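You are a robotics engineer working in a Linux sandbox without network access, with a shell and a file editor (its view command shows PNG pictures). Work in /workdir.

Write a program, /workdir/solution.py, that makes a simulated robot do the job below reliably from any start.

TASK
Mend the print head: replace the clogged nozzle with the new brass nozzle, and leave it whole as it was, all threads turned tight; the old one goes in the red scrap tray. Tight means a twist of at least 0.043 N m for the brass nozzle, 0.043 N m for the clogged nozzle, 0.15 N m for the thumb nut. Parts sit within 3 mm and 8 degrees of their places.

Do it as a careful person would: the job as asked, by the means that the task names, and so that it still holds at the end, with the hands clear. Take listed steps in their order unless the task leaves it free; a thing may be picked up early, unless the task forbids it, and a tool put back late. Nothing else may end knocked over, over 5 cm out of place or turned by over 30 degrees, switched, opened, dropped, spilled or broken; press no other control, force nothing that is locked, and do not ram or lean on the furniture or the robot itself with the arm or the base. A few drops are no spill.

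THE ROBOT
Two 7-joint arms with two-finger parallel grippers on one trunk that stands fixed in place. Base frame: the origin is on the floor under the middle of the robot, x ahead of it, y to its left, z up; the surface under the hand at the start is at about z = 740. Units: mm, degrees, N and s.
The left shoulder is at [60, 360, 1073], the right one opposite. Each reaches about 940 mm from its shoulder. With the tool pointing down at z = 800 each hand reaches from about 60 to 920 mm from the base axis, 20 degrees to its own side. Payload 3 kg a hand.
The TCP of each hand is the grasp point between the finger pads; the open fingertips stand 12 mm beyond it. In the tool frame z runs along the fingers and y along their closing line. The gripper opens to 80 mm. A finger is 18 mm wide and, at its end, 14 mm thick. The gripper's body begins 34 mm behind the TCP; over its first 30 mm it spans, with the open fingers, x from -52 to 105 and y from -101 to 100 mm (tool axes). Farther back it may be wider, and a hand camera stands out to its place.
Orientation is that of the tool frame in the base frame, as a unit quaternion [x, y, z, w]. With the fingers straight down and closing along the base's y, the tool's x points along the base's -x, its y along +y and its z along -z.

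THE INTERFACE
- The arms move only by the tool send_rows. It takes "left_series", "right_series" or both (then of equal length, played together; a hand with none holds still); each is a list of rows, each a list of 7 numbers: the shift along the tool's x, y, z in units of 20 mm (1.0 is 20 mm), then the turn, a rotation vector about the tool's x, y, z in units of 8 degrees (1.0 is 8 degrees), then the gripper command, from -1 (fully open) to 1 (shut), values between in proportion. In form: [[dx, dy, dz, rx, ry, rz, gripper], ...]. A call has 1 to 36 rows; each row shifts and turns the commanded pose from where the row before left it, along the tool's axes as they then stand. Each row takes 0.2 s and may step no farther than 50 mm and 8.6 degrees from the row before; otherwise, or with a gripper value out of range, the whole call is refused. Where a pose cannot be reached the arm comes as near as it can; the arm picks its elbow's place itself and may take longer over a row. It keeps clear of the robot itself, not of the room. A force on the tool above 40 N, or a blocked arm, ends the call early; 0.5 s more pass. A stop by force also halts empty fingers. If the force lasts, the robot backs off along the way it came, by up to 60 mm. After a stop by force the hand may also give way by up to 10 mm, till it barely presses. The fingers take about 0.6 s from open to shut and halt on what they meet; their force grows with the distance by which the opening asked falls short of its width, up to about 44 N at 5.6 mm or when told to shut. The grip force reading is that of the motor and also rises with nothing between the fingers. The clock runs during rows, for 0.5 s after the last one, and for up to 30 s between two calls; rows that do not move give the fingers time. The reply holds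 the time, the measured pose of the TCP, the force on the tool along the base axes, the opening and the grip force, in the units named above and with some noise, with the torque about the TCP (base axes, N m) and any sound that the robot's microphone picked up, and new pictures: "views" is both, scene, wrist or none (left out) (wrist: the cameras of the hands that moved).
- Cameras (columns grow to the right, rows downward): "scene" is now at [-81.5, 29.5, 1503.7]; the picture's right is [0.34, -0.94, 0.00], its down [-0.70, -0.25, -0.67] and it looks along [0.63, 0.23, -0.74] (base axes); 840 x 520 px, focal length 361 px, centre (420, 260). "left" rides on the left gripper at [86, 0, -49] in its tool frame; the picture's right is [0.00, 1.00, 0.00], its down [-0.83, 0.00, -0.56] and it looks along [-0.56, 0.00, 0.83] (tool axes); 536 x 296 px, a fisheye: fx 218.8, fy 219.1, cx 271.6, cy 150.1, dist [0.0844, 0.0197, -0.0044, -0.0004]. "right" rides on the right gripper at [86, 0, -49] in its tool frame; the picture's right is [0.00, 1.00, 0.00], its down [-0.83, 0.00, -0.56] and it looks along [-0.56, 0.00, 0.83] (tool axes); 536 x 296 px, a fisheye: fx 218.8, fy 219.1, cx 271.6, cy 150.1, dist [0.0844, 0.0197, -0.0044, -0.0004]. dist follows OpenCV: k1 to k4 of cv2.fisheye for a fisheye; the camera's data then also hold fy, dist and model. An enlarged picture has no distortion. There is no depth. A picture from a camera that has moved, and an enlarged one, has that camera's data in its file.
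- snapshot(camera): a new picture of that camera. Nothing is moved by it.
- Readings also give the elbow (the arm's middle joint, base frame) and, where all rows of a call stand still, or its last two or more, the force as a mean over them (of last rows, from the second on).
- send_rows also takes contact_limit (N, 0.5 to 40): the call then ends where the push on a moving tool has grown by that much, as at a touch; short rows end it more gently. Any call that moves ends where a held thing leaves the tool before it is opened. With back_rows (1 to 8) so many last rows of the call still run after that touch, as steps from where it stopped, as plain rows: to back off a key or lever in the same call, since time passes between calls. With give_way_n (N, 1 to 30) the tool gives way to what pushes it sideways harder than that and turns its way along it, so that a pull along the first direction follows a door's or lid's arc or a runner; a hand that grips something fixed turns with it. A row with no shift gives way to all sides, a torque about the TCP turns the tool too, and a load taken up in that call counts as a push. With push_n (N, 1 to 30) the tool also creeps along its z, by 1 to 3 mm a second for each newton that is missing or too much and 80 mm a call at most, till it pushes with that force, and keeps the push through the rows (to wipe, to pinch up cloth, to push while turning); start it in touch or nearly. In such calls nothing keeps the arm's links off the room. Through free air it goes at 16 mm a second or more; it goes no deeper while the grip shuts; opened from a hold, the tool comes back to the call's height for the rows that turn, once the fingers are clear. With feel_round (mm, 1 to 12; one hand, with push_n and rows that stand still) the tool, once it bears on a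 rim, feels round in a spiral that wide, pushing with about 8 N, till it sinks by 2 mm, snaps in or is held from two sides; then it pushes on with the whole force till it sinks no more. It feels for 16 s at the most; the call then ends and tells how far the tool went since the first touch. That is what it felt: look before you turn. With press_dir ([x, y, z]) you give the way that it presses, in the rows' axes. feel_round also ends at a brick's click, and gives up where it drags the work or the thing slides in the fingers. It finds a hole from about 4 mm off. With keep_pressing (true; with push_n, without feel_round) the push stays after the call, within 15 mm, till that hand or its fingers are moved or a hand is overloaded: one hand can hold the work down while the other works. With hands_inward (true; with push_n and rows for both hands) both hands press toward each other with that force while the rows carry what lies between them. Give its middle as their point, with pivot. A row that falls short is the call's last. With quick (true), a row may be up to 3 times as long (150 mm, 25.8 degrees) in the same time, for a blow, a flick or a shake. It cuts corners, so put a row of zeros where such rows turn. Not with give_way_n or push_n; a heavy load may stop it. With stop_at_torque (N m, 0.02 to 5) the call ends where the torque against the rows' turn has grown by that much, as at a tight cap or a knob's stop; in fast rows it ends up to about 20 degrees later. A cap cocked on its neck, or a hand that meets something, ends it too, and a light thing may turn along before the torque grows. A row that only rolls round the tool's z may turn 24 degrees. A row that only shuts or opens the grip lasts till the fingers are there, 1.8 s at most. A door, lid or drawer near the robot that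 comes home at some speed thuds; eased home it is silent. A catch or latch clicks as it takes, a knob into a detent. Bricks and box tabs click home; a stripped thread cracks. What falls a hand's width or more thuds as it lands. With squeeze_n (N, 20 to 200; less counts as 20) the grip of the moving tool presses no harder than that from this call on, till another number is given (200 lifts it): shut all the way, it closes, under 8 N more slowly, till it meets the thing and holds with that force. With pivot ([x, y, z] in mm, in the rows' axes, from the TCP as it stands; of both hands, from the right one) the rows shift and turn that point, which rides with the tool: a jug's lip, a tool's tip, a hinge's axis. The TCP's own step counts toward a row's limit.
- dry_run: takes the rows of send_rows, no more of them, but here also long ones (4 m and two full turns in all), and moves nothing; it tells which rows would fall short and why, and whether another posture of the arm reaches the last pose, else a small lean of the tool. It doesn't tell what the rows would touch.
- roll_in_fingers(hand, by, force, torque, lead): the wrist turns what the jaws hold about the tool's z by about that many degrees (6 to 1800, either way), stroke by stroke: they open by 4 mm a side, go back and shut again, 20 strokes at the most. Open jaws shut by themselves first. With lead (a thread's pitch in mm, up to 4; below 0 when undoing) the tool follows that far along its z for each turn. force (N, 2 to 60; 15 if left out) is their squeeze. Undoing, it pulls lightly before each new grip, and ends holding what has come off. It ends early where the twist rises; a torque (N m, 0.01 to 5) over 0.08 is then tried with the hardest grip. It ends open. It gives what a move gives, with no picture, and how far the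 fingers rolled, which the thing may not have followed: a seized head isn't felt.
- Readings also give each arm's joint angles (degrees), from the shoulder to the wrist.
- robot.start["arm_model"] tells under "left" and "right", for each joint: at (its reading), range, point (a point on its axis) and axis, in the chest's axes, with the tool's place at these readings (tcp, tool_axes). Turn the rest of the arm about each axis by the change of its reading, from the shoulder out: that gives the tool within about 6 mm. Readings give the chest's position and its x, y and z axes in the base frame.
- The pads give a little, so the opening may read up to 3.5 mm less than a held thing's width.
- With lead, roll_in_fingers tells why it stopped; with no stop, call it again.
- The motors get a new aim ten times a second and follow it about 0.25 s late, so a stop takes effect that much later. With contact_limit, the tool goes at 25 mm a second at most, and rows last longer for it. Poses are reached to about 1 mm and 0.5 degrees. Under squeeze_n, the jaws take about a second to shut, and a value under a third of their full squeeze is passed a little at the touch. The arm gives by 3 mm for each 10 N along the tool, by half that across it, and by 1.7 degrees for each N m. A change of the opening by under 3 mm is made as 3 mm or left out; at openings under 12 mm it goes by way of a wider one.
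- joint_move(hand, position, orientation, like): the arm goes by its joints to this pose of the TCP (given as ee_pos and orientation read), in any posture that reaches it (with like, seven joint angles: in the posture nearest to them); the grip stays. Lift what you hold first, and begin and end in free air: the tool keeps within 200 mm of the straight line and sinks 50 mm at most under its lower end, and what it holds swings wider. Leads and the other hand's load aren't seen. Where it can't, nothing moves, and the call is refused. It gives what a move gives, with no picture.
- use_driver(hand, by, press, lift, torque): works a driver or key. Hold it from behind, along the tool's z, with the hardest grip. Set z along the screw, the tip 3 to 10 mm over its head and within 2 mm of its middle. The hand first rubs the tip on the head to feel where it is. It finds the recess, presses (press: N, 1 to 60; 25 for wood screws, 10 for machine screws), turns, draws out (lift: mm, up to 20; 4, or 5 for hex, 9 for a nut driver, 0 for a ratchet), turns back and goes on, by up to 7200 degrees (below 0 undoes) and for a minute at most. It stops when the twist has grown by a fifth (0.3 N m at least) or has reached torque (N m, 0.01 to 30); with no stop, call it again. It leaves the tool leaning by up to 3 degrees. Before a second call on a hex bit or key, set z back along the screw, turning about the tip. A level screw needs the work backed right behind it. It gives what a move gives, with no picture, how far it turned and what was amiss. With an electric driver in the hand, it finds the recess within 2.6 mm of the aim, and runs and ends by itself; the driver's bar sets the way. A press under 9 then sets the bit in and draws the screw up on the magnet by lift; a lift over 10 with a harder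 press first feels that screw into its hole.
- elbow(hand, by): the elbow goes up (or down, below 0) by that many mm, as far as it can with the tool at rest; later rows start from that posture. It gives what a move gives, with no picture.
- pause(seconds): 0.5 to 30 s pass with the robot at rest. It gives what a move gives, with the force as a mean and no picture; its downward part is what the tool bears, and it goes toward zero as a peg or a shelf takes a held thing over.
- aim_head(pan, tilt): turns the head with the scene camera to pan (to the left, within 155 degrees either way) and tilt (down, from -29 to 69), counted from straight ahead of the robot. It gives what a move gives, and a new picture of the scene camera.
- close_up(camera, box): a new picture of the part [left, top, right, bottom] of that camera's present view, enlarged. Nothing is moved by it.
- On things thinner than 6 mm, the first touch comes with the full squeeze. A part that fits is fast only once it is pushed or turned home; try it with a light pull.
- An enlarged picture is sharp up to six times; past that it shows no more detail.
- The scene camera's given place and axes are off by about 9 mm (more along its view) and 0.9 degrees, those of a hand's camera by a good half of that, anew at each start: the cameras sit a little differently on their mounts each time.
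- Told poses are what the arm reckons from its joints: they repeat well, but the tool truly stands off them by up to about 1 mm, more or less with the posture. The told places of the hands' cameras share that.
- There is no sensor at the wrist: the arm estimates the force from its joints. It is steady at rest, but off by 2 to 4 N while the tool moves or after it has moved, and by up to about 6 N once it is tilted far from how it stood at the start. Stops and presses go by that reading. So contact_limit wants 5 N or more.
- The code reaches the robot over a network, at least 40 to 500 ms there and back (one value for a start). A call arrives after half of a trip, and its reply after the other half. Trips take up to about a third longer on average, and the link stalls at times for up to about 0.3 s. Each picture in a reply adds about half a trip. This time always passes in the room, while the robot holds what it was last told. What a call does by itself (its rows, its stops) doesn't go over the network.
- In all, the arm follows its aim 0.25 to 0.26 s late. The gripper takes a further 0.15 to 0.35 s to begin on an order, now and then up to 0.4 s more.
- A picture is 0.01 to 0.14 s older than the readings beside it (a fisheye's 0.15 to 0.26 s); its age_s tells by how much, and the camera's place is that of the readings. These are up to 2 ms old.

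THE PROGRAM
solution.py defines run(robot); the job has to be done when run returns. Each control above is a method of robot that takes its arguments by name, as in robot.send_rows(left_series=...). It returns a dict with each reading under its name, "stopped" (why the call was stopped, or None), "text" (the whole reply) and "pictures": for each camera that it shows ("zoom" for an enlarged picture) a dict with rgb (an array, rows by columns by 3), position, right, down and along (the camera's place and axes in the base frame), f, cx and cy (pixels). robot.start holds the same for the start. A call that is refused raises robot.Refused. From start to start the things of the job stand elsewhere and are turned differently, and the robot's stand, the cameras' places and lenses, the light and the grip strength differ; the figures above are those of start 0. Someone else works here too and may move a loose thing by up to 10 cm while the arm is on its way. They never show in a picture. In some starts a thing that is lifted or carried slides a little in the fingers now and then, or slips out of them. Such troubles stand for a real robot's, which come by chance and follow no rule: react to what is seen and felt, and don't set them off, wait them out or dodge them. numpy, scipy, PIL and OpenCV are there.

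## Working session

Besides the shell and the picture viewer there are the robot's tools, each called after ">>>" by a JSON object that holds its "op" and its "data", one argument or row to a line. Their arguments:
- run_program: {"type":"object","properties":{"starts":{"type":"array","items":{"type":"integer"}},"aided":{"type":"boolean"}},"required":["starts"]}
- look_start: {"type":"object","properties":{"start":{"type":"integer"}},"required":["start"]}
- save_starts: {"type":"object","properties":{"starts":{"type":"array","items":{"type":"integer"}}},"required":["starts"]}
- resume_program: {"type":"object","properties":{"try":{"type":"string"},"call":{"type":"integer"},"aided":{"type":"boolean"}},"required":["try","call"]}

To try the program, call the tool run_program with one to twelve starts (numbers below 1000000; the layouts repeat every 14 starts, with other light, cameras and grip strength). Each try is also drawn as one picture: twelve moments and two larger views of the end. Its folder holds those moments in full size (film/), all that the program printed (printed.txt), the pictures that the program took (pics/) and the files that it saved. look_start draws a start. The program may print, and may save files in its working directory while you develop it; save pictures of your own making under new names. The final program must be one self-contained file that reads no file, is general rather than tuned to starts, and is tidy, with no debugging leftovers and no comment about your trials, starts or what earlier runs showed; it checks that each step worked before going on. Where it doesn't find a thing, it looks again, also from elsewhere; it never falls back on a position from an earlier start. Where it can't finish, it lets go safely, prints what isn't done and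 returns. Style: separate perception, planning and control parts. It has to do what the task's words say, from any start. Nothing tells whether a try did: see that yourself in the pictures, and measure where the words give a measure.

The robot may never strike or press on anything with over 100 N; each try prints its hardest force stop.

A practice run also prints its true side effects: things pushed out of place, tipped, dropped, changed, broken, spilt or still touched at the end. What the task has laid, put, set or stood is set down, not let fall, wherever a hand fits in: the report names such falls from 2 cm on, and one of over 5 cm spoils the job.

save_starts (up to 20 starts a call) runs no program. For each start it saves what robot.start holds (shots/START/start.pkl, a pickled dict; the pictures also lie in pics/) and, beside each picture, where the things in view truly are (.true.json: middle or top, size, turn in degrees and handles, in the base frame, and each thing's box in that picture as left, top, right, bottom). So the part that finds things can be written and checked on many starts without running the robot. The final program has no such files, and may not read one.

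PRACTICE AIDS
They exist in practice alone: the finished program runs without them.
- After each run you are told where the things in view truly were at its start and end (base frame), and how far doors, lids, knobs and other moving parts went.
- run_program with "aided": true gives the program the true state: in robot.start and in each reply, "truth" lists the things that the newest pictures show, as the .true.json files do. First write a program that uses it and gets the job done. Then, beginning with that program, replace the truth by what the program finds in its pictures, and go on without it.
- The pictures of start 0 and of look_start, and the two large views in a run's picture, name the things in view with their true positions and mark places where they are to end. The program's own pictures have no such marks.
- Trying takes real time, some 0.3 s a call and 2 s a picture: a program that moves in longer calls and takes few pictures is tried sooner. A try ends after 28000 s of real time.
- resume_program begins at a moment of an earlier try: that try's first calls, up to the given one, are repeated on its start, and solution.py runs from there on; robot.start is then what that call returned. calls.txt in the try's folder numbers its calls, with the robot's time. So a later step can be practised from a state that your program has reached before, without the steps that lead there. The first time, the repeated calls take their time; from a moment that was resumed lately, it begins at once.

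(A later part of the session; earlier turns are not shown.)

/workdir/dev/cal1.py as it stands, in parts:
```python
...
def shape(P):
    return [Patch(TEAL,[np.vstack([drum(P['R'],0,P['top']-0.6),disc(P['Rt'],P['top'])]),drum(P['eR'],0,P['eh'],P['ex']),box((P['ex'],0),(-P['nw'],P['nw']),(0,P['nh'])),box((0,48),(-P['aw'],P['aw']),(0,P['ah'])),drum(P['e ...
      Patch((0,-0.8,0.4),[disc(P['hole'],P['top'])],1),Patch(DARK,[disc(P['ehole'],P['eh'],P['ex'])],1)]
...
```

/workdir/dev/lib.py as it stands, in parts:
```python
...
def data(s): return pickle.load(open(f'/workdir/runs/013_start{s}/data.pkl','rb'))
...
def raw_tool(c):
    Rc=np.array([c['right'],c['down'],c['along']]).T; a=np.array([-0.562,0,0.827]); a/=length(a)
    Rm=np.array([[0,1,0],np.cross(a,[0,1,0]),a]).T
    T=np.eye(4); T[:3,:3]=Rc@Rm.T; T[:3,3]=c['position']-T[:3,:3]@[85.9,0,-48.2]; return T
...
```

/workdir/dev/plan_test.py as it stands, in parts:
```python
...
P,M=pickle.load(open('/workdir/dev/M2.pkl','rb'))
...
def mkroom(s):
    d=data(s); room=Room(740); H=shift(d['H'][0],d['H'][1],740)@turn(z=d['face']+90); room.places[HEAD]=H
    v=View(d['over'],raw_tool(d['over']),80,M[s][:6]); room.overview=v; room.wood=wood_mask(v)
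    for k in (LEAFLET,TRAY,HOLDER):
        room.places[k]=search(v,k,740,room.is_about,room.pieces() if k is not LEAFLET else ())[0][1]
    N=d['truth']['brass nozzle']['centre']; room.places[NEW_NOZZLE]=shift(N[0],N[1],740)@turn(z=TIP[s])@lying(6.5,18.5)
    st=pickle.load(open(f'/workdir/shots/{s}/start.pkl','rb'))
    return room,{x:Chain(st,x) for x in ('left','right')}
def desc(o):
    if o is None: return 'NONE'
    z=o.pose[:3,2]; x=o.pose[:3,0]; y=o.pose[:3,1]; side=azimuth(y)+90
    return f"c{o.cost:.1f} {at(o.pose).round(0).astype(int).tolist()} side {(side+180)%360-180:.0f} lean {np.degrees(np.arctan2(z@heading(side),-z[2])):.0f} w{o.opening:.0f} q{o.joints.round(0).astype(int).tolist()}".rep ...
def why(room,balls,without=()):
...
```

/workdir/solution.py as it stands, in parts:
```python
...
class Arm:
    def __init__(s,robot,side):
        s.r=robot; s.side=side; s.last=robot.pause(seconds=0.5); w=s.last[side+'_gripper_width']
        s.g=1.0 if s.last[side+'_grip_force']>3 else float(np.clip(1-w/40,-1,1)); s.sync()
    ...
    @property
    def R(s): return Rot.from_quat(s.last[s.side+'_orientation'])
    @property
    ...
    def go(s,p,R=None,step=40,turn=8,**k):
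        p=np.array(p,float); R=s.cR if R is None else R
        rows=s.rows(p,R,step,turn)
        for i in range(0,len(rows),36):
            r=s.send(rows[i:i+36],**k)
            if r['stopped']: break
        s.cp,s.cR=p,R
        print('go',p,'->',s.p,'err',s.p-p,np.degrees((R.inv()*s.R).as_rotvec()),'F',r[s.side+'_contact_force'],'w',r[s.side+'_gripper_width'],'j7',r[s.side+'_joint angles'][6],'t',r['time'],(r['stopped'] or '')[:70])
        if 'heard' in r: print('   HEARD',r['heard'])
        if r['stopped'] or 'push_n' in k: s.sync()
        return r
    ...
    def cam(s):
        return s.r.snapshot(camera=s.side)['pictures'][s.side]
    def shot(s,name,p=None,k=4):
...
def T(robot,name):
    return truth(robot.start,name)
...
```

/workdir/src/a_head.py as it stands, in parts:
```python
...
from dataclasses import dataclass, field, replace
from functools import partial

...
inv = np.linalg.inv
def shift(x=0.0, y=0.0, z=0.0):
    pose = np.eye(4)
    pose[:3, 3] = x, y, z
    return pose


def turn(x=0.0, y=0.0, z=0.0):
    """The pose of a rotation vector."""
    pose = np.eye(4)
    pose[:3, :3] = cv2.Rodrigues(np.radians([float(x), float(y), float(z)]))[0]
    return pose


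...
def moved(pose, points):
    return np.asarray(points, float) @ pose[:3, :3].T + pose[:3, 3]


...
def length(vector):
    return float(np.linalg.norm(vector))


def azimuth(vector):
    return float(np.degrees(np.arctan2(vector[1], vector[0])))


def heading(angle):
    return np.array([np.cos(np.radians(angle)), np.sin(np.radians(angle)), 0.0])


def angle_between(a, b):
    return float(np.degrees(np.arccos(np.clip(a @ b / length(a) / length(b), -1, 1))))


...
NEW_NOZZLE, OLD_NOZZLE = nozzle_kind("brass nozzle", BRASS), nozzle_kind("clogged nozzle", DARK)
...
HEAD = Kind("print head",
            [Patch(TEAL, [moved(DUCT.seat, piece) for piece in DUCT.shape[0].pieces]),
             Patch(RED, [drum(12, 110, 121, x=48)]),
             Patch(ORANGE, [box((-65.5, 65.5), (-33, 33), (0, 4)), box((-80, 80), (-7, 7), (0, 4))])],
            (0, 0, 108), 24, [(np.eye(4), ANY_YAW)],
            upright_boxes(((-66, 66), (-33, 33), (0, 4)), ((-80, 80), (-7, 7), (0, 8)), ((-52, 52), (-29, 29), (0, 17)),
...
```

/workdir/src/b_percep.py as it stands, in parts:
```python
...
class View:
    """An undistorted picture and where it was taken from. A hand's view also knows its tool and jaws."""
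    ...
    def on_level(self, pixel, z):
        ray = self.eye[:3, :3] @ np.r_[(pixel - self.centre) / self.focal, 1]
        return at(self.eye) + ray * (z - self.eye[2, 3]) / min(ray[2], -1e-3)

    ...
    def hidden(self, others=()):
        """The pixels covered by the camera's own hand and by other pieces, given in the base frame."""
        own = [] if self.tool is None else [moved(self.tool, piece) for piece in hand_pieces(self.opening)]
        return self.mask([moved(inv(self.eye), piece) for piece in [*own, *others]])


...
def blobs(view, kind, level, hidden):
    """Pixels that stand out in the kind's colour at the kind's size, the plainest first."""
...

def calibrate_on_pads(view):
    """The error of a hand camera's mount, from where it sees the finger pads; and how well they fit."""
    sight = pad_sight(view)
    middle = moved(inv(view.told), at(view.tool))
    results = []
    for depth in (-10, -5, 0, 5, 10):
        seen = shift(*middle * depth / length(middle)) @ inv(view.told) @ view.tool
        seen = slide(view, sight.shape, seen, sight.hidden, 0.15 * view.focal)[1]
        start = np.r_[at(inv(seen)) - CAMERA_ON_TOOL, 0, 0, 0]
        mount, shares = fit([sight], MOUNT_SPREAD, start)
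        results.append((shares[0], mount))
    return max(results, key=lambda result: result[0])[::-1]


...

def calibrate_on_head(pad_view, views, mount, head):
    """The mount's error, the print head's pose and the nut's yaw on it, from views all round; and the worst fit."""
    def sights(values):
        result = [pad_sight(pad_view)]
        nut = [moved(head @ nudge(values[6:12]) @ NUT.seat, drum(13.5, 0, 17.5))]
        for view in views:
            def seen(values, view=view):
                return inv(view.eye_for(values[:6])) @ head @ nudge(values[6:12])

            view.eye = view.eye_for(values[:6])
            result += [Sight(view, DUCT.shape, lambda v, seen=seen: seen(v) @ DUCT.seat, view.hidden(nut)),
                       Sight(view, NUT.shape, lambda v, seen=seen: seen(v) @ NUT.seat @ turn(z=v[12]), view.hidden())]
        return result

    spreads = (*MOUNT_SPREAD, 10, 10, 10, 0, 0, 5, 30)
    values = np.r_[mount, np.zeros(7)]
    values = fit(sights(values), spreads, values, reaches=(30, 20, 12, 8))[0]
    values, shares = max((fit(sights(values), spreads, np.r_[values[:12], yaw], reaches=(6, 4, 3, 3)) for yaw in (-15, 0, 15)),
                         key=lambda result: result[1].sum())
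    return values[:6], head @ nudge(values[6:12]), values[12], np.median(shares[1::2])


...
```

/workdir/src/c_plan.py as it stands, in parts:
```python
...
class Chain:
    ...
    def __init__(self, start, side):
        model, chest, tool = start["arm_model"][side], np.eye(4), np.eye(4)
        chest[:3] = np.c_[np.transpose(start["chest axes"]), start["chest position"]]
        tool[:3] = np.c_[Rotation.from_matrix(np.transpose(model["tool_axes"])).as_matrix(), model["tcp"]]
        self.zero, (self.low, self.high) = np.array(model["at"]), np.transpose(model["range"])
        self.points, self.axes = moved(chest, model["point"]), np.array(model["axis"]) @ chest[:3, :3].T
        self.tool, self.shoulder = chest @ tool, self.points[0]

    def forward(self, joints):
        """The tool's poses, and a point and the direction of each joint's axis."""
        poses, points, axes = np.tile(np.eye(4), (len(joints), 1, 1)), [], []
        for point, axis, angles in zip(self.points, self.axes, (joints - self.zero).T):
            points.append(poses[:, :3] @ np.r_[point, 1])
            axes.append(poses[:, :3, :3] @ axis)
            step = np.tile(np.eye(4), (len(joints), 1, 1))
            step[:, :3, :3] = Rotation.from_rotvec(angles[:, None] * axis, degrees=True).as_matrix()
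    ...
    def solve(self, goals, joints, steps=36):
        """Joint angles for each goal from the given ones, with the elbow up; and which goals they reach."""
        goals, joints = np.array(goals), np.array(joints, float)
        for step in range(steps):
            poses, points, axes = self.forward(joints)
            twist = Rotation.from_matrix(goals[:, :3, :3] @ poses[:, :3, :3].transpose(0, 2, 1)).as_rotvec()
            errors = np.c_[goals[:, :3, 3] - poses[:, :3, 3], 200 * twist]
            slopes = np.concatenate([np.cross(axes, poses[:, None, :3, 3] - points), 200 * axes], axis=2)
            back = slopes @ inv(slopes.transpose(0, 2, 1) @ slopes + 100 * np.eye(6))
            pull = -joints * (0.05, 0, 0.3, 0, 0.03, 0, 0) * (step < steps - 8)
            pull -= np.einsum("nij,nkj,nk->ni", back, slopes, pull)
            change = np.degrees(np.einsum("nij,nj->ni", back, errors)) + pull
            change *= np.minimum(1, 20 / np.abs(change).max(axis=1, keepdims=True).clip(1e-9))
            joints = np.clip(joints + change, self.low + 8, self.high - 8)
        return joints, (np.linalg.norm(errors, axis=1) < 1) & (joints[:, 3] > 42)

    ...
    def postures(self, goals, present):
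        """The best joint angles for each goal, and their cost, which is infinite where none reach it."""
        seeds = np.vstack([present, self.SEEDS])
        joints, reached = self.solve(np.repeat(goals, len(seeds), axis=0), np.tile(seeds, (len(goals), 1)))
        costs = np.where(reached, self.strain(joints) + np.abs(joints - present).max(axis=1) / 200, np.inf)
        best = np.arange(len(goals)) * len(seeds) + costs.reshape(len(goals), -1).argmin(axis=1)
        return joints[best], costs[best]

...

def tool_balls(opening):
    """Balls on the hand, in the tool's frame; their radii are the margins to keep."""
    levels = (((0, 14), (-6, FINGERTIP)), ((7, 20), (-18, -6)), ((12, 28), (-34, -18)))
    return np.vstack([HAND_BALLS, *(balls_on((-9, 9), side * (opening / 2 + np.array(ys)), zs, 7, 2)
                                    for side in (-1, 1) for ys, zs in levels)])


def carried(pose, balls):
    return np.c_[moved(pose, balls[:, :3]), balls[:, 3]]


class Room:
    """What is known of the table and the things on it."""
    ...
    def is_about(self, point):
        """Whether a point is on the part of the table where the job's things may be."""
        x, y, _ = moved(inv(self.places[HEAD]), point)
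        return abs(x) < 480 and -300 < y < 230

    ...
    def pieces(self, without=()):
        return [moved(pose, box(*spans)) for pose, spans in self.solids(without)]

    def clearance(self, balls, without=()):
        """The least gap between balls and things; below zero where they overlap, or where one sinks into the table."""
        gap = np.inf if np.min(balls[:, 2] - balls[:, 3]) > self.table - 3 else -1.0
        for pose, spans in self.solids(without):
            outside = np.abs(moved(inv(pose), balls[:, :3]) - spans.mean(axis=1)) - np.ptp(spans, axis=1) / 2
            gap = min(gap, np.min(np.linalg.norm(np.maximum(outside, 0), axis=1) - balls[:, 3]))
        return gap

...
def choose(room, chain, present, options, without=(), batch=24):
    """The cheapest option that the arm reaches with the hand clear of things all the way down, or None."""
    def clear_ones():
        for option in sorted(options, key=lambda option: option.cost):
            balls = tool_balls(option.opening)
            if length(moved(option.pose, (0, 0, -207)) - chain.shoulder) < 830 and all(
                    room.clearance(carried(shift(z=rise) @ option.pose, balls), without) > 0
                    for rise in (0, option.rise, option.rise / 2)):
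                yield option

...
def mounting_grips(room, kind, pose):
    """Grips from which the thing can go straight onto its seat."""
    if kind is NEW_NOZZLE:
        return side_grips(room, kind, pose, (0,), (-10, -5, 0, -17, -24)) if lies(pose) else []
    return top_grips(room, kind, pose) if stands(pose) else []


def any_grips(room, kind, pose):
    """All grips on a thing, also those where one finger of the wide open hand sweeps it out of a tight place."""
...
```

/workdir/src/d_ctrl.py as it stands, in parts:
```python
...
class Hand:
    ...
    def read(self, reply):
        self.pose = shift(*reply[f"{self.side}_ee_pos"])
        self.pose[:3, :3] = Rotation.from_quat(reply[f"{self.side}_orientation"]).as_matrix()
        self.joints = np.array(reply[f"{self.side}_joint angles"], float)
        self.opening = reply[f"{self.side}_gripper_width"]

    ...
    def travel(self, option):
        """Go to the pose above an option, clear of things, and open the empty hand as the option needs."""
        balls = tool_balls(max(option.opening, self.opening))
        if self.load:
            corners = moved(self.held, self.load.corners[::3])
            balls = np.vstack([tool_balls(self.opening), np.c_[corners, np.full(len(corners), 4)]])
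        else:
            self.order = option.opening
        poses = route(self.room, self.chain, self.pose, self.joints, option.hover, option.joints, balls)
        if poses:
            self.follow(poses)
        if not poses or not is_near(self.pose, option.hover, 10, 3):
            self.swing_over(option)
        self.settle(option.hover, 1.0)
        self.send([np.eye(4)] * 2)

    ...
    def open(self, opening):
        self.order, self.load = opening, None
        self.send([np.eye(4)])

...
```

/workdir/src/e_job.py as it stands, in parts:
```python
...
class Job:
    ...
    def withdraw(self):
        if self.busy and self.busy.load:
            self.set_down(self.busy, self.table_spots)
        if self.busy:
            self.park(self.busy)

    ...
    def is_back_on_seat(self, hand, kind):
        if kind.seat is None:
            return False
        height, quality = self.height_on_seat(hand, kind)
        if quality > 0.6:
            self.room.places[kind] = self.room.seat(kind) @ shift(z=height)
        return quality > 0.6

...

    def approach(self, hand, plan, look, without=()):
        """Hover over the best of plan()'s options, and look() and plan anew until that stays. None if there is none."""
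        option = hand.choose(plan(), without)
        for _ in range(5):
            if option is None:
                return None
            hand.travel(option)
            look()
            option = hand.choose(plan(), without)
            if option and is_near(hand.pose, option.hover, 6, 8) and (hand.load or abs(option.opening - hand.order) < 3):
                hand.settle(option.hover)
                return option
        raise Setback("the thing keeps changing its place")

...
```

```bash
cd /workdir && cat > dev/pt2.py <<'E'
__name__='x'
exec(open('/workdir/dev/plan_test.py').read())
room,ch=mkroom(0)
for o in mounting_grips(room,NEW_NOZZLE,room.places[NEW_NOZZLE])[::2]:
    b=tool_balls(o.opening); w=why(room,carried(o.pose,b),[NEW_NOZZLE]); j,c=ch['left'].postures([o.pose],np.zeros(7)); o.joints=j[0]; print(desc(o),c,[(x[:-1],b[x[-1]].round(0).tolist()) for x in w])
s=1
d=data(s); room=Room(740); H=shift(d['H'][0],d['H'][1],740)@turn(z=d['face']+90); room.places[HEAD]=H
v=View(d['over'],raw_tool(d['over']),80,M[s][:6])
for k in (LEAFLET,TRAY,HOLDER):
    lv=740+k.middle[2]; print(k.name,[moved(inv(H),v.on_level(p,lv)).round(0) for p in blobs(v,k,lv,v.hidden(room.pieces() if k is not LEAFLET else ()))[:5]])
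cv2.imwrite('pics/m.png',v.rgb[...,::-1])
E
python dev/pt2.py
```

```text
c0.0 [580,121,754] side 38 lean -10 w27 q[19,38,5,116,11,32,-129] [0.67] [(('table', -1.6), [9.0, -14.0, 12.0, 2.0]), (('print head', 3, -6.0), [22.0, 101.0, -34.0, 6.0]), (('print head', 4, -6.0), [32.0, 77.0, -50.0, 6.0]), (('print head', 5, -1.9), [32.0, 77.0, -83.0, 6.0]), (('print head', 7, -6.0), [32.0, 101.0, -50.0, 6.0]), (('print head', 8, -6.0), [32.0, 101.0, -83.0, 6.0]), (('print head', 10, -1.6), [25.0, 25.0, -130.0, 58.0]), (('print head', 11, -5.9), [25.0, 25.0, -130.0, 58.0])]
c0.3 [580,121,753] side 38 lean -5 w27 q[22,37,2,118,6,28,-124] [0.67] [(('table', -1.6), [9.0, -14.0, 12.0, 2.0]), (('print head', 3, -6.0), [22.0, 101.0, -34.0, 6.0]), (('print head', 4, -4.9), [32.0, 77.0, -61.0, 6.0]), (('print head', 7, -6.0), [32.0, 101.0, -72.0, 6.0]), (('print head', 8, -6.0), [32.0, 101.0, -83.0, 6.0]), (('print head', 9, -0.1), [32.0, 101.0, -94.0, 6.0])]
c0.7 [580,121,752] side 38 lean 0 w27 q[18,37,6,120,-9,24,-111] [0.88] [(('table', -1.6), [-9.0, -14.0, 12.0, 2.0]), (('print head', 3, -6.0), [22.0, 101.0, -34.0, 6.0]), (('print head', 4, -1.3), [32.0, 77.0, -50.0, 6.0]), (('print head', 7, -1.1), [32.0, 101.0, -50.0, 6.0]), (('print head', 8, -1.1), [32.0, 101.0, -83.0, 6.0])]
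c0.5 [581,121,755] side 38 lean -17 w27 q[18,39,4,112,19,39,-137] [0.72] [(('table', -1.6), [9.0, -14.0, 12.0, 2.0]), (('print head', 3, -6.0), [13.0, 101.0, -34.0, 6.0]), (('print head', 4, -6.0), [22.0, 75.0, -50.0, 6.0]), (('print head', 5, -6.0), [32.0, 77.0, -72.0, 6.0]), (('print head', 6, -6.0), [32.0, 77.0, -94.0, 6.0]), (('print head', 7, -6.0), [21.0, 101.0, -61.0, 6.0]), (('print head', 8, -5.8), [21.0, 101.0, -94.0, 6.0]), (('print head', 10, -14.9), [25.0, 25.0, -130.0, 58.0]), (('print head', 11, -21.0), [25.0, 25.0, -130.0, 58.0])]
c0.9 [581,122,755] side 38 lean -24 w27 q[16,41,4,109,24,47,-142] [0.76] [(('table', -1.6), [9.0, -14.0, 12.0, 2.0]), (('print head', 1, -0.5), [108.0, 15.0, -46.0, 6.0]), (('print head', 3, -6.0), [13.0, 101.0, -34.0, 6.0]), (('print head', 4, -6.0), [22.0, 75.0, -50.0, 6.0]), (('print head', 5, -6.2), [25.0, 25.0, -130.0, 58.0]), (('print head', 6, -7.2), [25.0, 25.0, -130.0, 58.0]), (('print head', 7, -6.0), [22.0, 101.0, -50.0, 6.0]), (('print head', 8, -6.0), [11.0, 101.0, -94.0, 6.0]), (('print head', 9, -0.1), [0.0, 101.0, -94.0, 6.0]), (('print head', 10, -27.8), [25.0, 25.0, -130.0, 58.0]), (('print head', 11, -35.0), [25.0, 25.0, -130.0, 58.0])]
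leaflet [array([   2., -319.,  110.])]
red scrap tray [array([154., -60.,  12.]), array([-237.,  191.,   12.])]
holder [array([-173.,    0.,   12.]), array([ 24., 111.,  12.]), array([ 225., -256.,   12.]), array([-269.,  -84.,   12.]), array([ 495., -982.,   12.])]
```

View /workdir/pics/m.png

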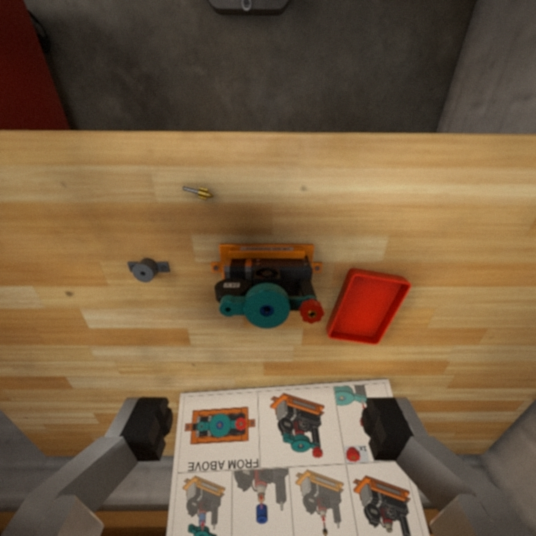

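```bash
cd /workdir && sed -i 's/return abs(x) < 480 and -300 < y < 230/return abs(x) < 480 and -430 < y < 230/' src/c_plan.py && python dev/plan_test.py
```

```text
== start 0 leaflet [   9. -102.    0.] 1
  l 2.1 | pick ANY c1.3 [579,120,754] side -142 lean -10 w27 q[21,31,3,123,-28,23,87] 
        ins c1.2 [676,99,850] side 20 lean 80 w21 q[34,36,1,115,-118,64,-27] | tray c3.2 [675,289,775] side -180 lean 30 w25 q[5,50,0,79,3,80,5] 1.2
   right effort 102
  r 101.5 | pick ANY c0.7 [579,120,754] side -142 lean -10 w27 q[37,47,6,96,-10,28,12] 
        ins c1.0 [676,101,850] side -20 lean 80 w21 q[50,53,-3,83,-97,67,-44] | tray c8.3 [663,285,770] side 30 lean 45 w25 q[51,76,-11,51,-27,12,-132] 1.2
== start 1 leaflet [  34. -265.    0.] 5
  l 2.1 | pick ANY c1.8 [581,-28,754] side 78 lean 10 w27 q[37,43,2,99,-15,44,-53] 
        ins c1.1 [676,49,850] side 20 lean 80 w21 q[38,39,1,109,-112,65,-30] | tray c3.4 [747,202,778] side -180 lean 15 w25 q[12,56,0,68,3,70,11] 1.3
  r 2.0 | pick ANY c1.3 [581,-28,754] side -102 lean -10 w27 q[29,36,3,116,15,22,-60] 
        ins c1.0 [676,51,850] side -20 lean 80 w21 q[48,48,-3,93,-101,65,-38] | tray c6.9 [737,187,775] side 30 lean 30 w25 q[39,73,0,51,-9,27,-163] 1.7
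== start 2 leaflet [  38. -172.    0.] -3
  l 2.1 | pick ANY c3.1 [766,26,752] side -170 lean 0 w31 q[25,67,0,55,0,58,35] 
        ins c1.2 [676,99,850] side 20 lean 80 w21 q[34,36,1,115,-117,64,-27] | tray c3.1 [594,241,768] side -150 lean 50 w25 q[3,48,1,89,24,87,22] 2.8
   right effort 102
  r 101.5 | pick ANY c8.8 [766,26,754] side -30 lean 10 w47 q[30,70,0,50,-11,56,-114] 
        ins c1.0 [676,101,850] side -20 lean 80 w21 q[50,53,-3,83,-97,67,-44] | tray c3.5 [583,237,777] side -180 lean -25 w25 q[53,58,-3,72,-28,37,73] 2.8
== start 3 leaflet [  82. -216.    0.] 7
  l 2.1 | pick ANY c3.5 [692,-147,755] side -175 lean -20 w51 q[42,65,-3,63,-19,40,59] 
        ins c1.0 [726,-1,850] side 20 lean 80 w21 q[44,48,-7,92,-105,59,-37] | tray c3.5 [752,155,768] side -90 lean 50 w25 q[4,53,5,84,60,55,55] 1.5
  r 2.5 | pick c2.5 [692,-141,753] side 95 lean -5 w20 q[21,45,-2,96,-6,40,109] 
        ins c1.0 [726,1,850] side -20 lean 80 w21 q[44,48,-7,92,-105,59,-37] | tray c4.9 [721,139,768] side 0 lean 50 w25 q[40,63,-2,68,-77,28,-75] 2.2
== start 4 leaflet [ -19. -252.   -0.] -4
  l 2.1 | pick ANY NONE 
        ins c1.1 [726,49,850] side 20 lean 80 w21 q[36,44,-1,99,-113,61,-34] | tray c8.1 [819,-53,777] side -30 lean 25 w25 q[27,73,3,49,-3,34,-181] 3.3
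   right effort 102
  r 102.0 | pick ANY c0.6 [802,-150,754] side -140 lean -10 w27 q[15,58,1,74,6,39,-29] 
        ins c1.0 [726,51,850] side -20 lean 80 w21 q[45,53,-4,83,-101,62,-43] | tray c4.1 [845,-55,768] side 60 lean 50 w25 q[15,67,8,63,67,28,80] 1.1
== start 5 leaflet [-104. -152.    0.] 16
  l 2.6 | pick c1.2 [658,115,755] side 97 lean -17 w27 q[17,40,4,108,29,27,-88] 
        ins c1.1 [776,49,850] side 20 lean 80 w21 q[34,50,-2,88,-112,57,-38] | tray c3.5 [767,280,778] side -180 lean 15 w25 q[6,58,0,64,1,72,6] 0.7
   right effort 201
  r 201.0 | pick ANY c2.3 [658,114,752] side -73 lean -0 w31 q[37,61,3,65,-3,54,-67] 
        ins c1.0 [776,51,850] side -20 lean 80 w21 q[43,60,-5,71,-99,58,-48] | tray NONE 1.4
== start 7 leaflet [ -25. -128.   -0.] 1
  l 2.0 | pick ANY c4.7 [652,-239,755] side 106 lean -20 w31 q[41,73,5,49,8,42,-37] 
        ins c1.0 [676,-1,850] side 20 lean 80 w21 q[48,43,-7,101,-104,63,-33] | tray c3.3 [707,258,777] side -180 lean 25 w25 q[8,54,0,73,3,79,7] 0.9
  r 2.0 | pick c0.6 [653,-241,754] side -84 lean -10 w27 q[9,36,1,114,18,31,-101] 
        ins c1.0 [676,1,850] side -20 lean 80 w21 q[48,43,-7,101,-104,63,-34] | tray c8.8 [697,255,770] side 30 lean 45 w25 q[48,77,-10,50,-22,11,-140] 0.8
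== start 8 leaflet [  82. -211.    0.] -9
  l 2.1 | pick c0.9 [593,-78,754] side -131 lean -10 w27 q[41,47,0,92,-15,42,101] 
        ins c1.1 [676,49,850] side 20 lean 80 w21 q[38,39,1,109,-112,65,-30] | tray c3.4 [720,171,768] side -120 lean 50 w25 q[2,61,4,68,42,80,46] 0.9
  r 2.1 | pick c1.2 [593,-78,752] side -131 lean 0 w27 q[28,36,0,114,0,30,-21] 
        ins c1.0 [676,51,850] side -20 lean 80 w21 q[48,48,-3,93,-101,65,-38] | tray NONE 2.4
== start 9 leaflet [  17. -221.    0.] -4
  l 2.1 | pick ANY NONE 
        ins c1.1 [726,49,850] side 20 lean 80 w21 q[36,44,-1,99,-113,61,-34] | tray c3.3 [701,276,775] side -180 lean 30 w25 q[6,57,0,68,3,86,5] 2.5
   right effort 102
  r 102.0 | pick ANY NONE 
        ins c1.0 [726,51,850] side -20 lean 80 w21 q[45,53,-4,83,-101,62,-43] | tray c8.7 [677,271,770] side 30 lean 45 w25 q[46,76,-4,50,-37,13,-130] 2.7
== start 10 leaflet [ -84. -184.    0.] 15
  l 2.3 | pick ANY c2.7 [708,26,754] side -135 lean -10 w51 q[30,53,-1,82,-13,43,83] 
        ins c1.2 [776,99,850] side 20 lean 80 w21 q[30,46,-2,95,-118,56,-34] | tray c3.3 [709,293,775] side -180 lean 30 w25 q[5,58,0,65,2,87,4] 1.1
   right effort 201
  r 201.1 | pick ANY c2.6 [708,26,754] side -135 lean -10 w51 q[30,54,1,81,3,35,-17] 
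        ins c1.1 [776,101,850] side -10 lean 80 w21 q[42,63,-4,66,-106,51,-48] | tray NONE 1.8
== start 11 leaflet [ 112. -238.    0.] 56
  l 1.4 | pick ANY c2.5 [525,315,755] side 105 lean 20 w27 q[9,23,0,135,-33,35,-37] 
        ins c0.6 [554,412,850] side -145 lean 80 w21 q[-16,57,-1,72,24,128,18] | tray c3.2 [716,372,770] side -120 lean 45 w25 q[-11,59,1,68,31,86,38] 1.0
   right effort 300
  r 300.0 | pick ANY c2.4 [525,315,755] side -75 lean -20 w27 q[50,69,6,54,15,46,-63] 
        ins NONE | tray NONE 1.0
== start 12 leaflet [ 101. -239.    0.] -6
  l 2.6 | pick ANY c6.4 [819,33,755] side -82 lean 40 w31 q[15,71,6,54,44,46,85] 
        ins c1.0 [726,-51,850] side 20 lean 80 w21 q[45,53,-4,83,-101,62,-43] | tray c3.3 [696,142,777] side -180 lean 25 w25 q[16,57,1,67,6,80,15] 1.0
  r 2.2 | pick ANY NONE 
        ins c1.1 [726,-49,850] side -20 lean 80 w21 q[36,44,-1,99,-113,61,-34] | tray c3.4 [687,142,777] side -180 lean -25 w25 q[42,59,-2,72,-27,33,62] 1.9
```

```bash
cd /workdir && python - <<'E'
c=open('src/c_plan.py').read()
c=c.replace('''        self.tool, self.shoulder = chest @ tool, self.points[0]
''','''        self.tool, self.shoulder = chest @ tool, self.points[0]
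        self.wrist = moved(inv(self.tool), self.points[4])
        self.reach = length(self.forward(np.array([(0, 0, 0, self.STRETCHED, 0, 0, 0)]))[1][0, 4] - self.shoulder)

    def may_reach(self, pose):
        """A quick test: whether the wrist, which circles the tool's axis, can be near enough to the shoulder."""
        shoulder = moved(inv(pose), self.shoulder)
        return np.hypot(length(shoulder[:2]) - length(self.wrist[:2]), shoulder[2] - self.wrist[2]) < self.reach
''')
c=c.replace("(joints[:, 3] > 42)","(joints[:, 3] > self.STRETCHED)")
c=c.replace('''    SEEDS = ''','''    STRETCHED = 42.0    # the least bend of the elbow to work with
    SEEDS = ''')
c=c.replace('''            balls = tool_balls(option.opening)
            if length(moved(option.pose, (0, 0, -207)) - chain.shoulder) < 830 and all(
                    room.clearance(carried(shift(z=rise) @ option.pose, balls), without) > 0
                    for rise in (0, option.rise, option.rise / 2)):''','''            if chain.may_reach(option.pose) and all(
                    room.clearance(carried(shift(z=rise) @ option.pose, tool_balls(round(option.opening))), without) > 0
                    for rise in (0, option.rise, option.rise / 2)):''')
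c=c.replace("def tool_balls(opening):","@lru_cache(maxsize=128)\ndef tool_balls(opening):")
open('src/c_plan.py','w').write(c)
a=open('src/a_head.py').read()
a=a.replace("from functools import partial","from functools import lru_cache, partial")
open('src/a_head.py','w').write(a)
E
cat > dev/pt2.py <<'E'
__name__='x'
exec(open('/workdir/dev/plan_test.py').read())
for s in (9,12):
  room,ch=mkroom(s); c=ch['left']; print(c.wrist,c.reach, moved(inv(room.places[HEAD]),moved(room.places[NEW_NOZZLE],NEW_NOZZLE.middle)))
  G=any_grips(room,NEW_NOZZLE,room.places[NEW_NOZZLE])
  for side,c in ch.items():
    t=time.time(); print(desc(choose(room,c,np.zeros(7),G,[NEW_NOZZLE])),time.time()-t)
    R=[o for o in G if c.may_reach(o.pose)]; cl=[room.clearance(carried(o.pose,tool_balls(round(o.opening))),[NEW_NOZZLE]) for o in R]; print(side,len(G),len(R),(np.array(cl)>0).sum())
    for i in np.argsort(cl)[::-1][:6]:
        o=R[i]; j,cs=c.postures([o.pose],np.zeros(7)); o.joints=j[0]; b=tool_balls(round(o.opening)); print('  ',round(cl[i],1),desc(o),cs,[(x[:-1],b[x[-1]].round(0).tolist()) for x in why(room,carried(o.pose,b),[NEW_NOZZLE])[1:]])
E
python dev/pt2.py
```

```text
[  87.5     9.28 -207.  ] 713.0823382999323 [-33.61 -54.09   6.5 ]
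NONE 0.7612442970275879
left 1512 606 0
   -6.0 c6.7 [785,18,755] side -103 lean 30 w32 q[18,77,5,42,30,61,81] [2.97] [(('print head', 0, -2.0), [-9.0, 25.0, 12.0, 2.0]), (('print head', 2, -2.0), [-9.0, 30.0, -6.0, 2.0]), (('print head', 3, -6.0), [-22.0, 48.0, -34.0, 6.0]), (('print head', 4, -6.0), [-13.0, 48.0, -50.0, 6.0]), (('print head', 5, -6.0), [-4.0, 57.0, -50.0, 6.0]), (('print head', 6, -5.1), [25.0, 25.0, -130.0, 58.0]), (('print head', 7, -6.0), [22.0, 48.0, -34.0, 6.0]), (('print head', 10, -6.0), [-32.0, 65.0, -72.0, 6.0]), (('print head', 11, -4.2), [25.0, 25.0, -130.0, 58.0])]
   -6.0 c5.7 [785,18,755] side -103 lean 30 w39 q[18,77,5,42,30,61,81] [2.97] [(('print head', 0, -2.0), [-9.0, 24.0, 12.0, 2.0]), (('print head', 2, -2.0), [-9.0, 29.0, -6.0, 2.0]), (('print head', 3, -6.0), [-22.0, 48.0, -34.0, 6.0]), (('print head', 4, -6.0), [-13.0, 48.0, -50.0, 6.0]), (('print head', 5, -6.0), [-4.0, 57.0, -50.0, 6.0]), (('print head', 6, -5.1), [25.0, 25.0, -130.0, 58.0]), (('print head', 7, -6.0), [22.0, 48.0, -34.0, 6.0]), (('print head', 10, -6.0), [-32.0, 65.0, -72.0, 6.0]), (('print head', 11, -4.2), [25.0, 25.0, -130.0, 58.0])]
   -6.0 c6.0 [784,18,755] side -103 lean 20 w32 q[20,77,4,42,19,60,88] [3.14] [(('print head', 0, -2.0), [-9.0, 25.0, 12.0, 2.0]), (('print head', 2, -2.0), [-9.0, 30.0, 0.0, 2.0]), (('print head', 3, -6.0), [-22.0, 48.0, -34.0, 6.0]), (('print head', 4, -6.0), [-22.0, 40.0, -42.0, 6.0]), (('print head', 5, -6.0), [-13.0, 57.0, -50.0, 6.0]), (('print head', 6, -4.7), [25.0, 25.0, -130.0, 58.0]), (('print head', 7, -6.0), [13.0, 48.0, -34.0, 6.0]), (('print head', 8, -3.6), [32.0, 53.0, -72.0, 6.0]), (('print head', 10, -6.0), [-32.0, 65.0, -94.0, 6.0]), (('print head', 11, -3.4), [-32.0, 65.0, -105.0, 6.0])]
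   -6.0 c5.0 [784,18,755] side -103 lean 20 w39 q[20,77,4,42,19,60,88] [3.14] [(('print head', 0, -2.0), [-9.0, 24.0, 12.0, 2.0]), (('print head', 2, -2.0), [-9.0, 29.0, 0.0, 2.0]), (('print head', 3, -6.0), [-22.0, 48.0, -34.0, 6.0]), (('print head', 4, -6.0), [-22.0, 40.0, -42.0, 6.0]), (('print head', 5, -6.0), [-13.0, 57.0, -50.0, 6.0]), (('print head', 6, -4.7), [25.0, 25.0, -130.0, 58.0]), (('print head', 7, -6.0), [13.0, 48.0, -34.0, 6.0]), (('print head', 8, -3.6), [32.0, 53.0, -72.0, 6.0]), (('print head', 10, -6.0), [-32.0, 65.0, -94.0, 6.0]), (('print head', 11, -3.4), [-32.0, 65.0, -105.0, 6.0])]
   -6.0 c9.7 [782,35,752] side 7 lean -0 w80 q[24,76,1,42,-1,62,-148] [3.19] [(('print head', 3, -6.0), [-22.0, -75.0, -34.0, 6.0]), (('print head', 4, -6.0), [-32.0, -30.0, -50.0, 6.0]), (('print head', 5, -6.0), [-53.0, -18.0, -50.0, 6.0]), (('print head', 6, -6.0), [-53.0, -18.0, -80.0, 6.0]), (('print head', 7, -6.0), [-53.0, 4.0, -50.0, 6.0]), (('print head', 8, -6.0), [-53.0, 11.0, -80.0, 6.0]), (('print head', 9, -6.0), [-53.0, 18.0, -88.0, 6.0]), (('print head', 10, -2.9), [-32.0, -77.0, -50.0, 6.0])]
   -6.0 c10.7 [781,38,752] side 7 lean -0 w80 q[24,75,1,44,-1,61,-149] [2.79] [(('print head', 3, -5.5), [-22.0, -66.0, -34.0, 6.0]), (('print head', 4, -6.0), [-32.0, -30.0, -50.0, 6.0]), (('print head', 5, -6.0), [-53.0, -18.0, -50.0, 6.0]), (('print head', 6, -6.0), [-53.0, -18.0, -80.0, 6.0]), (('print head', 7, -6.0), [-53.0, 4.0, -50.0, 6.0]), (('print head', 8, -6.0), [-53.0, 11.0, -80.0, 6.0]), (('print head', 9, -3.1), [-53.0, 18.0, -88.0, 6.0]), (('print head', 10, -2.3), [-32.0, -65.0, -50.0, 6.0])]
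NONE 0.5555872917175293
right 1512 446 0
   -6.0 c2.3 [784,16,754] side 57 lean 10 w31 q[28,91,-16,14,23,68,111] [inf] [(('print head', 0, -2.0), [-9.0, -25.0, 12.0, 2.0]), (('print head', 2, -2.0), [-9.0, -25.0, 0.0, 2.0]), (('print head', 3, -6.0), [-22.0, -66.0, -34.0, 6.0]), (('print head', 4, -6.0), [-13.0, -75.0, -50.0, 6.0]), (('print head', 5, -6.0), [-4.0, -66.0, -50.0, 6.0]), (('print head', 6, -3.3), [25.0, -25.0, -130.0, 58.0]), (('print head', 7, -6.0), [-22.0, -48.0, -42.0, 6.0]), (('print head', 8, -6.0), [-32.0, -42.0, -83.0, 6.0]), (('print head', 9, -4.9), [0.0, 0.0, -130.0, 58.0])]
   -6.0 c3.3 [784,16,754] side 57 lean 10 w24 q[28,91,-16,14,23,68,111] [inf] [(('print head', 0, -2.0), [-9.0, -21.0, 12.0, 2.0]), (('print head', 2, -2.0), [-9.0, -26.0, 0.0, 2.0]), (('print head', 3, -6.0), [-22.0, -66.0, -34.0, 6.0]), (('print head', 4, -6.0), [-13.0, -75.0, -50.0, 6.0]), (('print head', 5, -6.0), [-4.0, -66.0, -50.0, 6.0]), (('print head', 6, -3.3), [25.0, -25.0, -130.0, 58.0]), (('print head', 7, -6.0), [-22.0, -48.0, -42.0, 6.0]), (('print head', 8, -6.0), [-32.0, -42.0, -83.0, 6.0]), (('print head', 9, -4.9), [0.0, 0.0, -130.0, 58.0])]
   -6.0 c9.0 [800,-7,755] side 37 lean 20 w80 q[20,69,7,62,-3,29,-193] [1.51] [(('print head', 0, -1.1), [-9.0, -54.0, 12.0, 2.0]), (('print head', 2, -1.7), [-9.0, -54.0, -6.0, 2.0]), (('print head', 3, -6.0), [-22.0, -101.0, -34.0, 6.0]), (('print head', 4, -6.0), [-22.0, -101.0, -42.0, 6.0]), (('print head', 5, -6.0), [-13.0, -92.0, -50.0, 6.0]), (('print head', 6, -0.2), [11.0, -101.0, -83.0, 6.0]), (('print head', 7, -6.0), [-22.0, -66.0, -50.0, 6.0]), (('print head', 8, -3.5), [0.0, 0.0, -130.0, 58.0]), (('print head', 9, -5.0), [25.0, -25.0, -130.0, 58.0])]
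   -6.0 c10.0 [807,5,755] side 67 lean 20 w80 q[24,91,-12,14,28,62,111] [inf] [(('print head', 0, -2.0), [-9.0, -49.0, 12.0, 2.0]), (('print head', 2, -2.0), [-9.0, -49.0, 0.0, 2.0]), (('print head', 3, -6.0), [-22.0, -92.0, -34.0, 6.0]), (('print head', 4, -6.0), [4.0, -101.0, -34.0, 6.0]), (('print head', 5, -6.0), [13.0, -92.0, -34.0, 6.0]), (('print head', 6, -6.0), [32.0, -89.0, -72.0, 6.0]), (('print head', 7, -6.0), [-22.0, -75.0, -50.0, 6.0])]
   -6.0 c11.7 [807,9,755] side 77 lean 30 w80 q[21,76,5,48,30,42,104] [2.44] [(('print head', 0, -2.0), [-9.0, -49.0, 12.0, 2.0]), (('print head', 2, -2.0), [-9.0, -49.0, -6.0, 2.0]), (('print head', 3, -6.0), [-22.0, -92.0, -34.0, 6.0]), (('print head', 4, -6.0), [32.0, -101.0, -50.0, 6.0]), (('print head', 7, -6.0), [-13.0, -75.0, -50.0, 6.0]), (('print head', 8, -6.0), [32.0, -77.0, -72.0, 6.0]), (('print head', 9, -4.0), [32.0, -77.0, -83.0, 6.0])]
   -6.0 c9.7 [804,6,755] side 67 lean 30 w80 q[22,72,4,57,32,33,111] [1.62] [(('print head', 0, -2.0), [-9.0, -45.0, 12.0, 2.0]), (('print head', 2, -2.0), [-9.0, -45.0, -6.0, 2.0]), (('print head', 3, -6.0), [-22.0, -83.0, -34.0, 6.0]), (('print head', 4, -6.0), [13.0, -101.0, -34.0, 6.0]), (('print head', 5, -6.0), [22.0, -92.0, -34.0, 6.0]), (('print head', 7, -6.0), [-13.0, -66.0, -50.0, 6.0]), (('print head', 8, -5.0), [25.0, -25.0, -130.0, 58.0]), (('print head', 9, -3.1), [25.0, -25.0, -130.0, 58.0])]
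[  81.33   33.55 -207.03] 712.9901915088041 [ 80.   -89.21   6.5 ]
c6.2 [819,33,755] side -82 lean 40 w31 q[15,71,6,54,44,46,85] 0.5049827098846436
left 1512 310 9
   7.8 c5.3 [819,33,755] side -82 lean 40 w24 q[15,76,6,49,44,46,85] [1.88] []
   7.8 c4.3 [819,33,755] side -82 lean 40 w31 q[15,76,6,49,44,46,85] [1.88] []
   4.3 c11.3 [843,40,755] side -72 lean 40 w80 q[15,79,6,45,43,41,94] [2.82] []
   4.1 c9.0 [792,37,755] side -102 lean 20 w80 q[18,77,3,43,19,60,88] [3.03] []
   4.1 c7.7 [792,37,755] side 78 lean -20 w80 q[17,77,6,43,17,59,-92] [2.81] []
   3.7 c9.7 [792,38,755] side -102 lean 30 w80 q[16,77,4,43,30,61,80] [2.93] []
NONE 0.20777583122253418
right 1512 136 0
   -4.8 c12.0 [823,6,755] side 18 lean 20 w80 q[26,78,0,45,-4,38,-169] [2.98] [(('print head', 3, -3.2), [-53.0, -18.0, -58.0, 6.0]), (('print head', 4, -4.7), [-53.0, 18.0, -80.0, 6.0]), (('print head', 10, -2.3), [-53.0, -18.0, -88.0, 6.0]), (('print head', 11, -4.8), [0.0, 0.0, -130.0, 58.0])]
   -5.8 c11.0 [822,10,755] side 18 lean 20 w80 q[26,78,0,44,-4,38,-169] [3.07] [(('print head', 3, -4.0), [-53.0, -18.0, -50.0, 6.0]), (('print head', 4, -3.6), [-53.0, 18.0, -88.0, 6.0]), (('print head', 10, -3.4), [-53.0, -18.0, -88.0, 6.0]), (('print head', 11, -5.8), [0.0, 0.0, -130.0, 58.0])]
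   -6.0 c11.3 [835,17,755] side 58 lean 40 w80 q[22,79,6,47,41,26,111] [3.06] [(('print head', 3, -6.0), [-32.0, -77.0, -61.0, 6.0]), (('print head', 4, -6.0), [-32.0, -42.0, -105.0, 6.0]), (('print head', 5, -2.6), [0.0, 0.0, -130.0, 58.0]), (('print head', 6, -2.0), [0.0, 0.0, -130.0, 58.0]), (('print head', 10, -6.0), [-32.0, -89.0, -72.0, 6.0]), (('print head', 11, -4.5), [25.0, -25.0, -130.0, 58.0])]
   -6.0 c12.7 [834,14,755] side 48 lean 30 w80 q[25,91,-17,14,34,49,111] [inf] [(('print head', 10, -6.0), [-32.0, -77.0, -105.0, 6.0])]
   -6.0 c11.7 [832,16,755] side 48 lean 30 w80 q[25,91,-17,14,33,49,111] [inf] [(('print head', 3, -1.2), [-32.0, -53.0, -61.0, 6.0]), (('print head', 4, -1.9), [-53.0, -18.0, -88.0, 6.0]), (('print head', 10, -6.0), [-32.0, -65.0, -94.0, 6.0]), (('print head', 11, -0.6), [25.0, -25.0, -130.0, 58.0])]
   -6.0 c12.3 [838,15,755] side 58 lean 40 w80 q[23,91,-11,14,43,46,111] [inf] [(('print head', 3, -6.0), [-32.0, -77.0, -61.0, 6.0]), (('print head', 4, -6.0), [-32.0, -53.0, -105.0, 6.0]), (('print head', 5, -2.0), [-32.0, -53.0, -105.0, 6.0]), (('print head', 6, -0.2), [25.0, -25.0, -130.0, 58.0]), (('print head', 10, -6.0), [-32.0, -89.0, -72.0, 6.0]), (('print head', 11, -1.5), [0.0, -77.0, -105.0, 6.0])]
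```

```bash
cd /workdir && cat > dev/debug.py <<'E'


# ---------------- development wrapper (not part of the final program) ----------------
import pickle, time, traceback, functools
np.set_printoptions(precision=1, suppress=True, linewidth=200)
_LOG = open('trace.txt', 'w'); _S = dict(n=0, t=0.0, depth=0, truth={}); _REC = []
def _log(*a):
    print(f"{_S['n']:4d} {_S['t']:6.1f} " + ' ' * _S['depth'] + ' '.join(str(x) for x in a), file=_LOG, flush=True)
def _fmt(v):
    if isinstance(v, Kind): return v.name.split()[0] if 'noz' in v.name else v.name.split()[-1]
    if isinstance(v, Hand): return v.side
    if isinstance(v, View): return f'pic{getattr(v, "n", 0)}'
    if isinstance(v, Option): return f'<c{v.cost:.1f} {_tool(v.pose)} w{v.opening:.0f} q{None if v.joints is None else v.joints.round().astype(int).tolist()}>'.replace(', ', ',')
    if isinstance(v, np.ndarray) and v.shape == (4, 4): return f'{at(v)}z{(v[:3, 2] * 100).round().astype(int)}y{azimuth(v[:3, 0]):.0f}'
    if isinstance(v, np.ndarray): return str(v) if v.size < 10 else '[..]'
    if isinstance(v, (float, np.floating)): return f'{v:.2f}'
    if isinstance(v, (list, tuple)): return '(' + ' '.join(_fmt(x) for x in v[:4]) + ')' if not (len(v) and isinstance(v[0], np.ndarray) and v[0].ndim == 2 and v[0].shape[1] == 3) else '..'
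    if callable(v): return getattr(v, '__name__', '.')
    return str(v)
def _tool(T):
    side = azimuth(T[:3, 1]) + 90
    return f"{at(T)} s{(side + 180) % 360 - 180:.0f} l{np.degrees(np.arctan2(T[:3, 2] @ heading(side), -T[2, 2])):.0f}"
class _Robot:
    def __init__(s, r): s.r = r; s.start = r.start; s.Refused = r.Refused
    def __getattr__(s, name):
        def call(**k):
            try: r = getattr(s.r, name)(**k)
            except s.r.Refused as e:
                _log('REFUSED', name, e); raise
            _S['n'] += 1; _S['t'] = r.get('time', _S['t'])
            for t in r.get('truth', ()):
                if 'centre' in t: _S['truth'][t['name']] = (t, _S['n'])
            side = k.get('hand') or ('left' if 'left_series' in k else 'right' if 'right_series' in k else None)
            if side:
                rows = k.get(side + '_series', ()); T = shift(*r[side + '_ee_pos']); T[:3, :3] = Rotation.from_quat(r[side + '_orientation']).as_matrix()
                known = ('left', 'right', 'chest', 'head', 'time', 'stops so far', 'text', 'pictures', 'truth')
                extra = {a: b for a, b in r.items() if not a.startswith(known) and b is not None}
                _log('.', name[:4], side[0], len(rows), {a: (b if not isinstance(b, list) else '..') for a, b in k.items() if 'series' not in a and a != 'hand'} or '', _tool(T), 'w', r[side + '_gripper_width'], 'F', np.array(r[side + '_contact_force']),
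                     np.round(r[side + '_joint angles']).astype(int) if len(rows) > 12 or not rows else '', str(extra)[:260] if extra else '')
            return r
        return call
def _wrap(owner, name, pre=False, rec=False):
    f = owner[name] if isinstance(owner, dict) else getattr(owner, name)
    @functools.wraps(f)
    def g(*a, **k):
        args = ' '.join(_fmt(x) for x in a if not isinstance(x, (Job, Room)) and not (isinstance(x, list) and x and isinstance(x[0], Option)))
        if pre: _log('>', name, args)
        _S['depth'] += 1; t0 = time.process_time()
        try: r = f(*a, **k)
        except Exception as e:
            _S['depth'] -= 1; _log('!', name, repr(e)[:200]); raise
        _S['depth'] -= 1
        if not pre or r is not None: _log('=', name, '' if pre else args, '->', _fmt(r), f'{time.process_time() - t0:.1f}s' if time.process_time() - t0 > 1 and not pre else '')
        if rec and isinstance(a[0], View):
            _REC.append(dict(f=name, n=a[0].n, tool=a[0].tool, opening=a[0].opening, mount=a[0].m, kind=getattr(a[1], 'name', None) if len(a) > 1 else None,
                             arg=[x for x in a[2:] if isinstance(x, (np.ndarray, float))], res=r if name != 'search' else r[:3]))
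            t = _S['truth'].get(_REC[-1]['kind'])
            if t and t[1] == _S['n']:
                _REC[-1]['truth'] = t[0]
                pose = a[0].tool @ r[0] if name == 'in_hand' else r[0][1] if name == 'search' and r else None
                _log('   truth', t[0]['centre'], 'yaw', t[0]['yaw'], 'tilt', t[0]['tilt'], '' if pose is None else f'mine {moved(pose, (a[1].corners.min(0) + a[1].corners.max(0)) / 2)} tilt {angle_between(pose[:3, 2], UP):.1f}')
        return r
    owner.__setitem__(name, g) if isinstance(owner, dict) else setattr(owner, name, g)
_vinit = View.__init__
def _vi(s, picture, tool=None, opening=None, mount=np.zeros(6)):
    _vinit(s, picture, tool, opening, mount); s.n = _S['n'] + 1; s.m = mount
View.__init__ = _vi
for _n in [n for n in vars(Job) if not n.startswith('_') and n not in ('steps', 'run', 'insist', 'use', 'go', 'table_spots', 'approach', 'height_on_seat') and callable(getattr(Job, n))]: _wrap(Job, _n, pre=True)
for _n in ('swing_over',): _wrap(Hand, _n, pre=True)
for _n in ('choose', 'lower'): _wrap(Hand, _n)
for _n in ('search', 'in_hand', 'on_seat', 'calibrate_on_pads'): _wrap(globals(), _n, rec=True)
for _n in ('calibrate_on_head', 'effort'): _wrap(globals(), _n)
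_loc = Job.locate
def _locate(s, hand, kind):
    r = _loc(s, hand, kind); _log('   located', _fmt(s.room.places.get(kind)), 'truth', *([_S['truth'][kind.name][0][k] for k in ('centre', 'yaw', 'tilt')] if kind.name in _S['truth'] else ())); return r
Job.locate = _locate
_print = print
def print(*a, **k):
    if 'file' in k: return _print(*a, **k)
    _log('PRINT', *a); _print(f"[{_S['n']}]", str(a[0])[:110])
_run = run
def run(robot):
    try:
        _run(_Robot(robot))
    except Exception:
        _log(traceback.format_exc()); _print(traceback.format_exc()[-500:])
    finally:
        pickle.dump(_REC, open('rec.pkl', 'wb')); _print('calls', _S['n'], 'time', _S['t'], 'cpu', round(time.process_time()))
E
cat > build.sh <<'E'
#!/bin/bash
cd /workdir
if [ "$1" = final ]; then cat src/[a-e]*.py > solution.py; else cat src/[a-e]*.py dev/debug.py $1 > solution.py; fi
python -m py_compile solution.py && wc -l solution.py; python -m pyflakes solution.py 2>/dev/null | head
E
chmod +x build.sh; ./build.sh
```

```text
1535 solution.py
```

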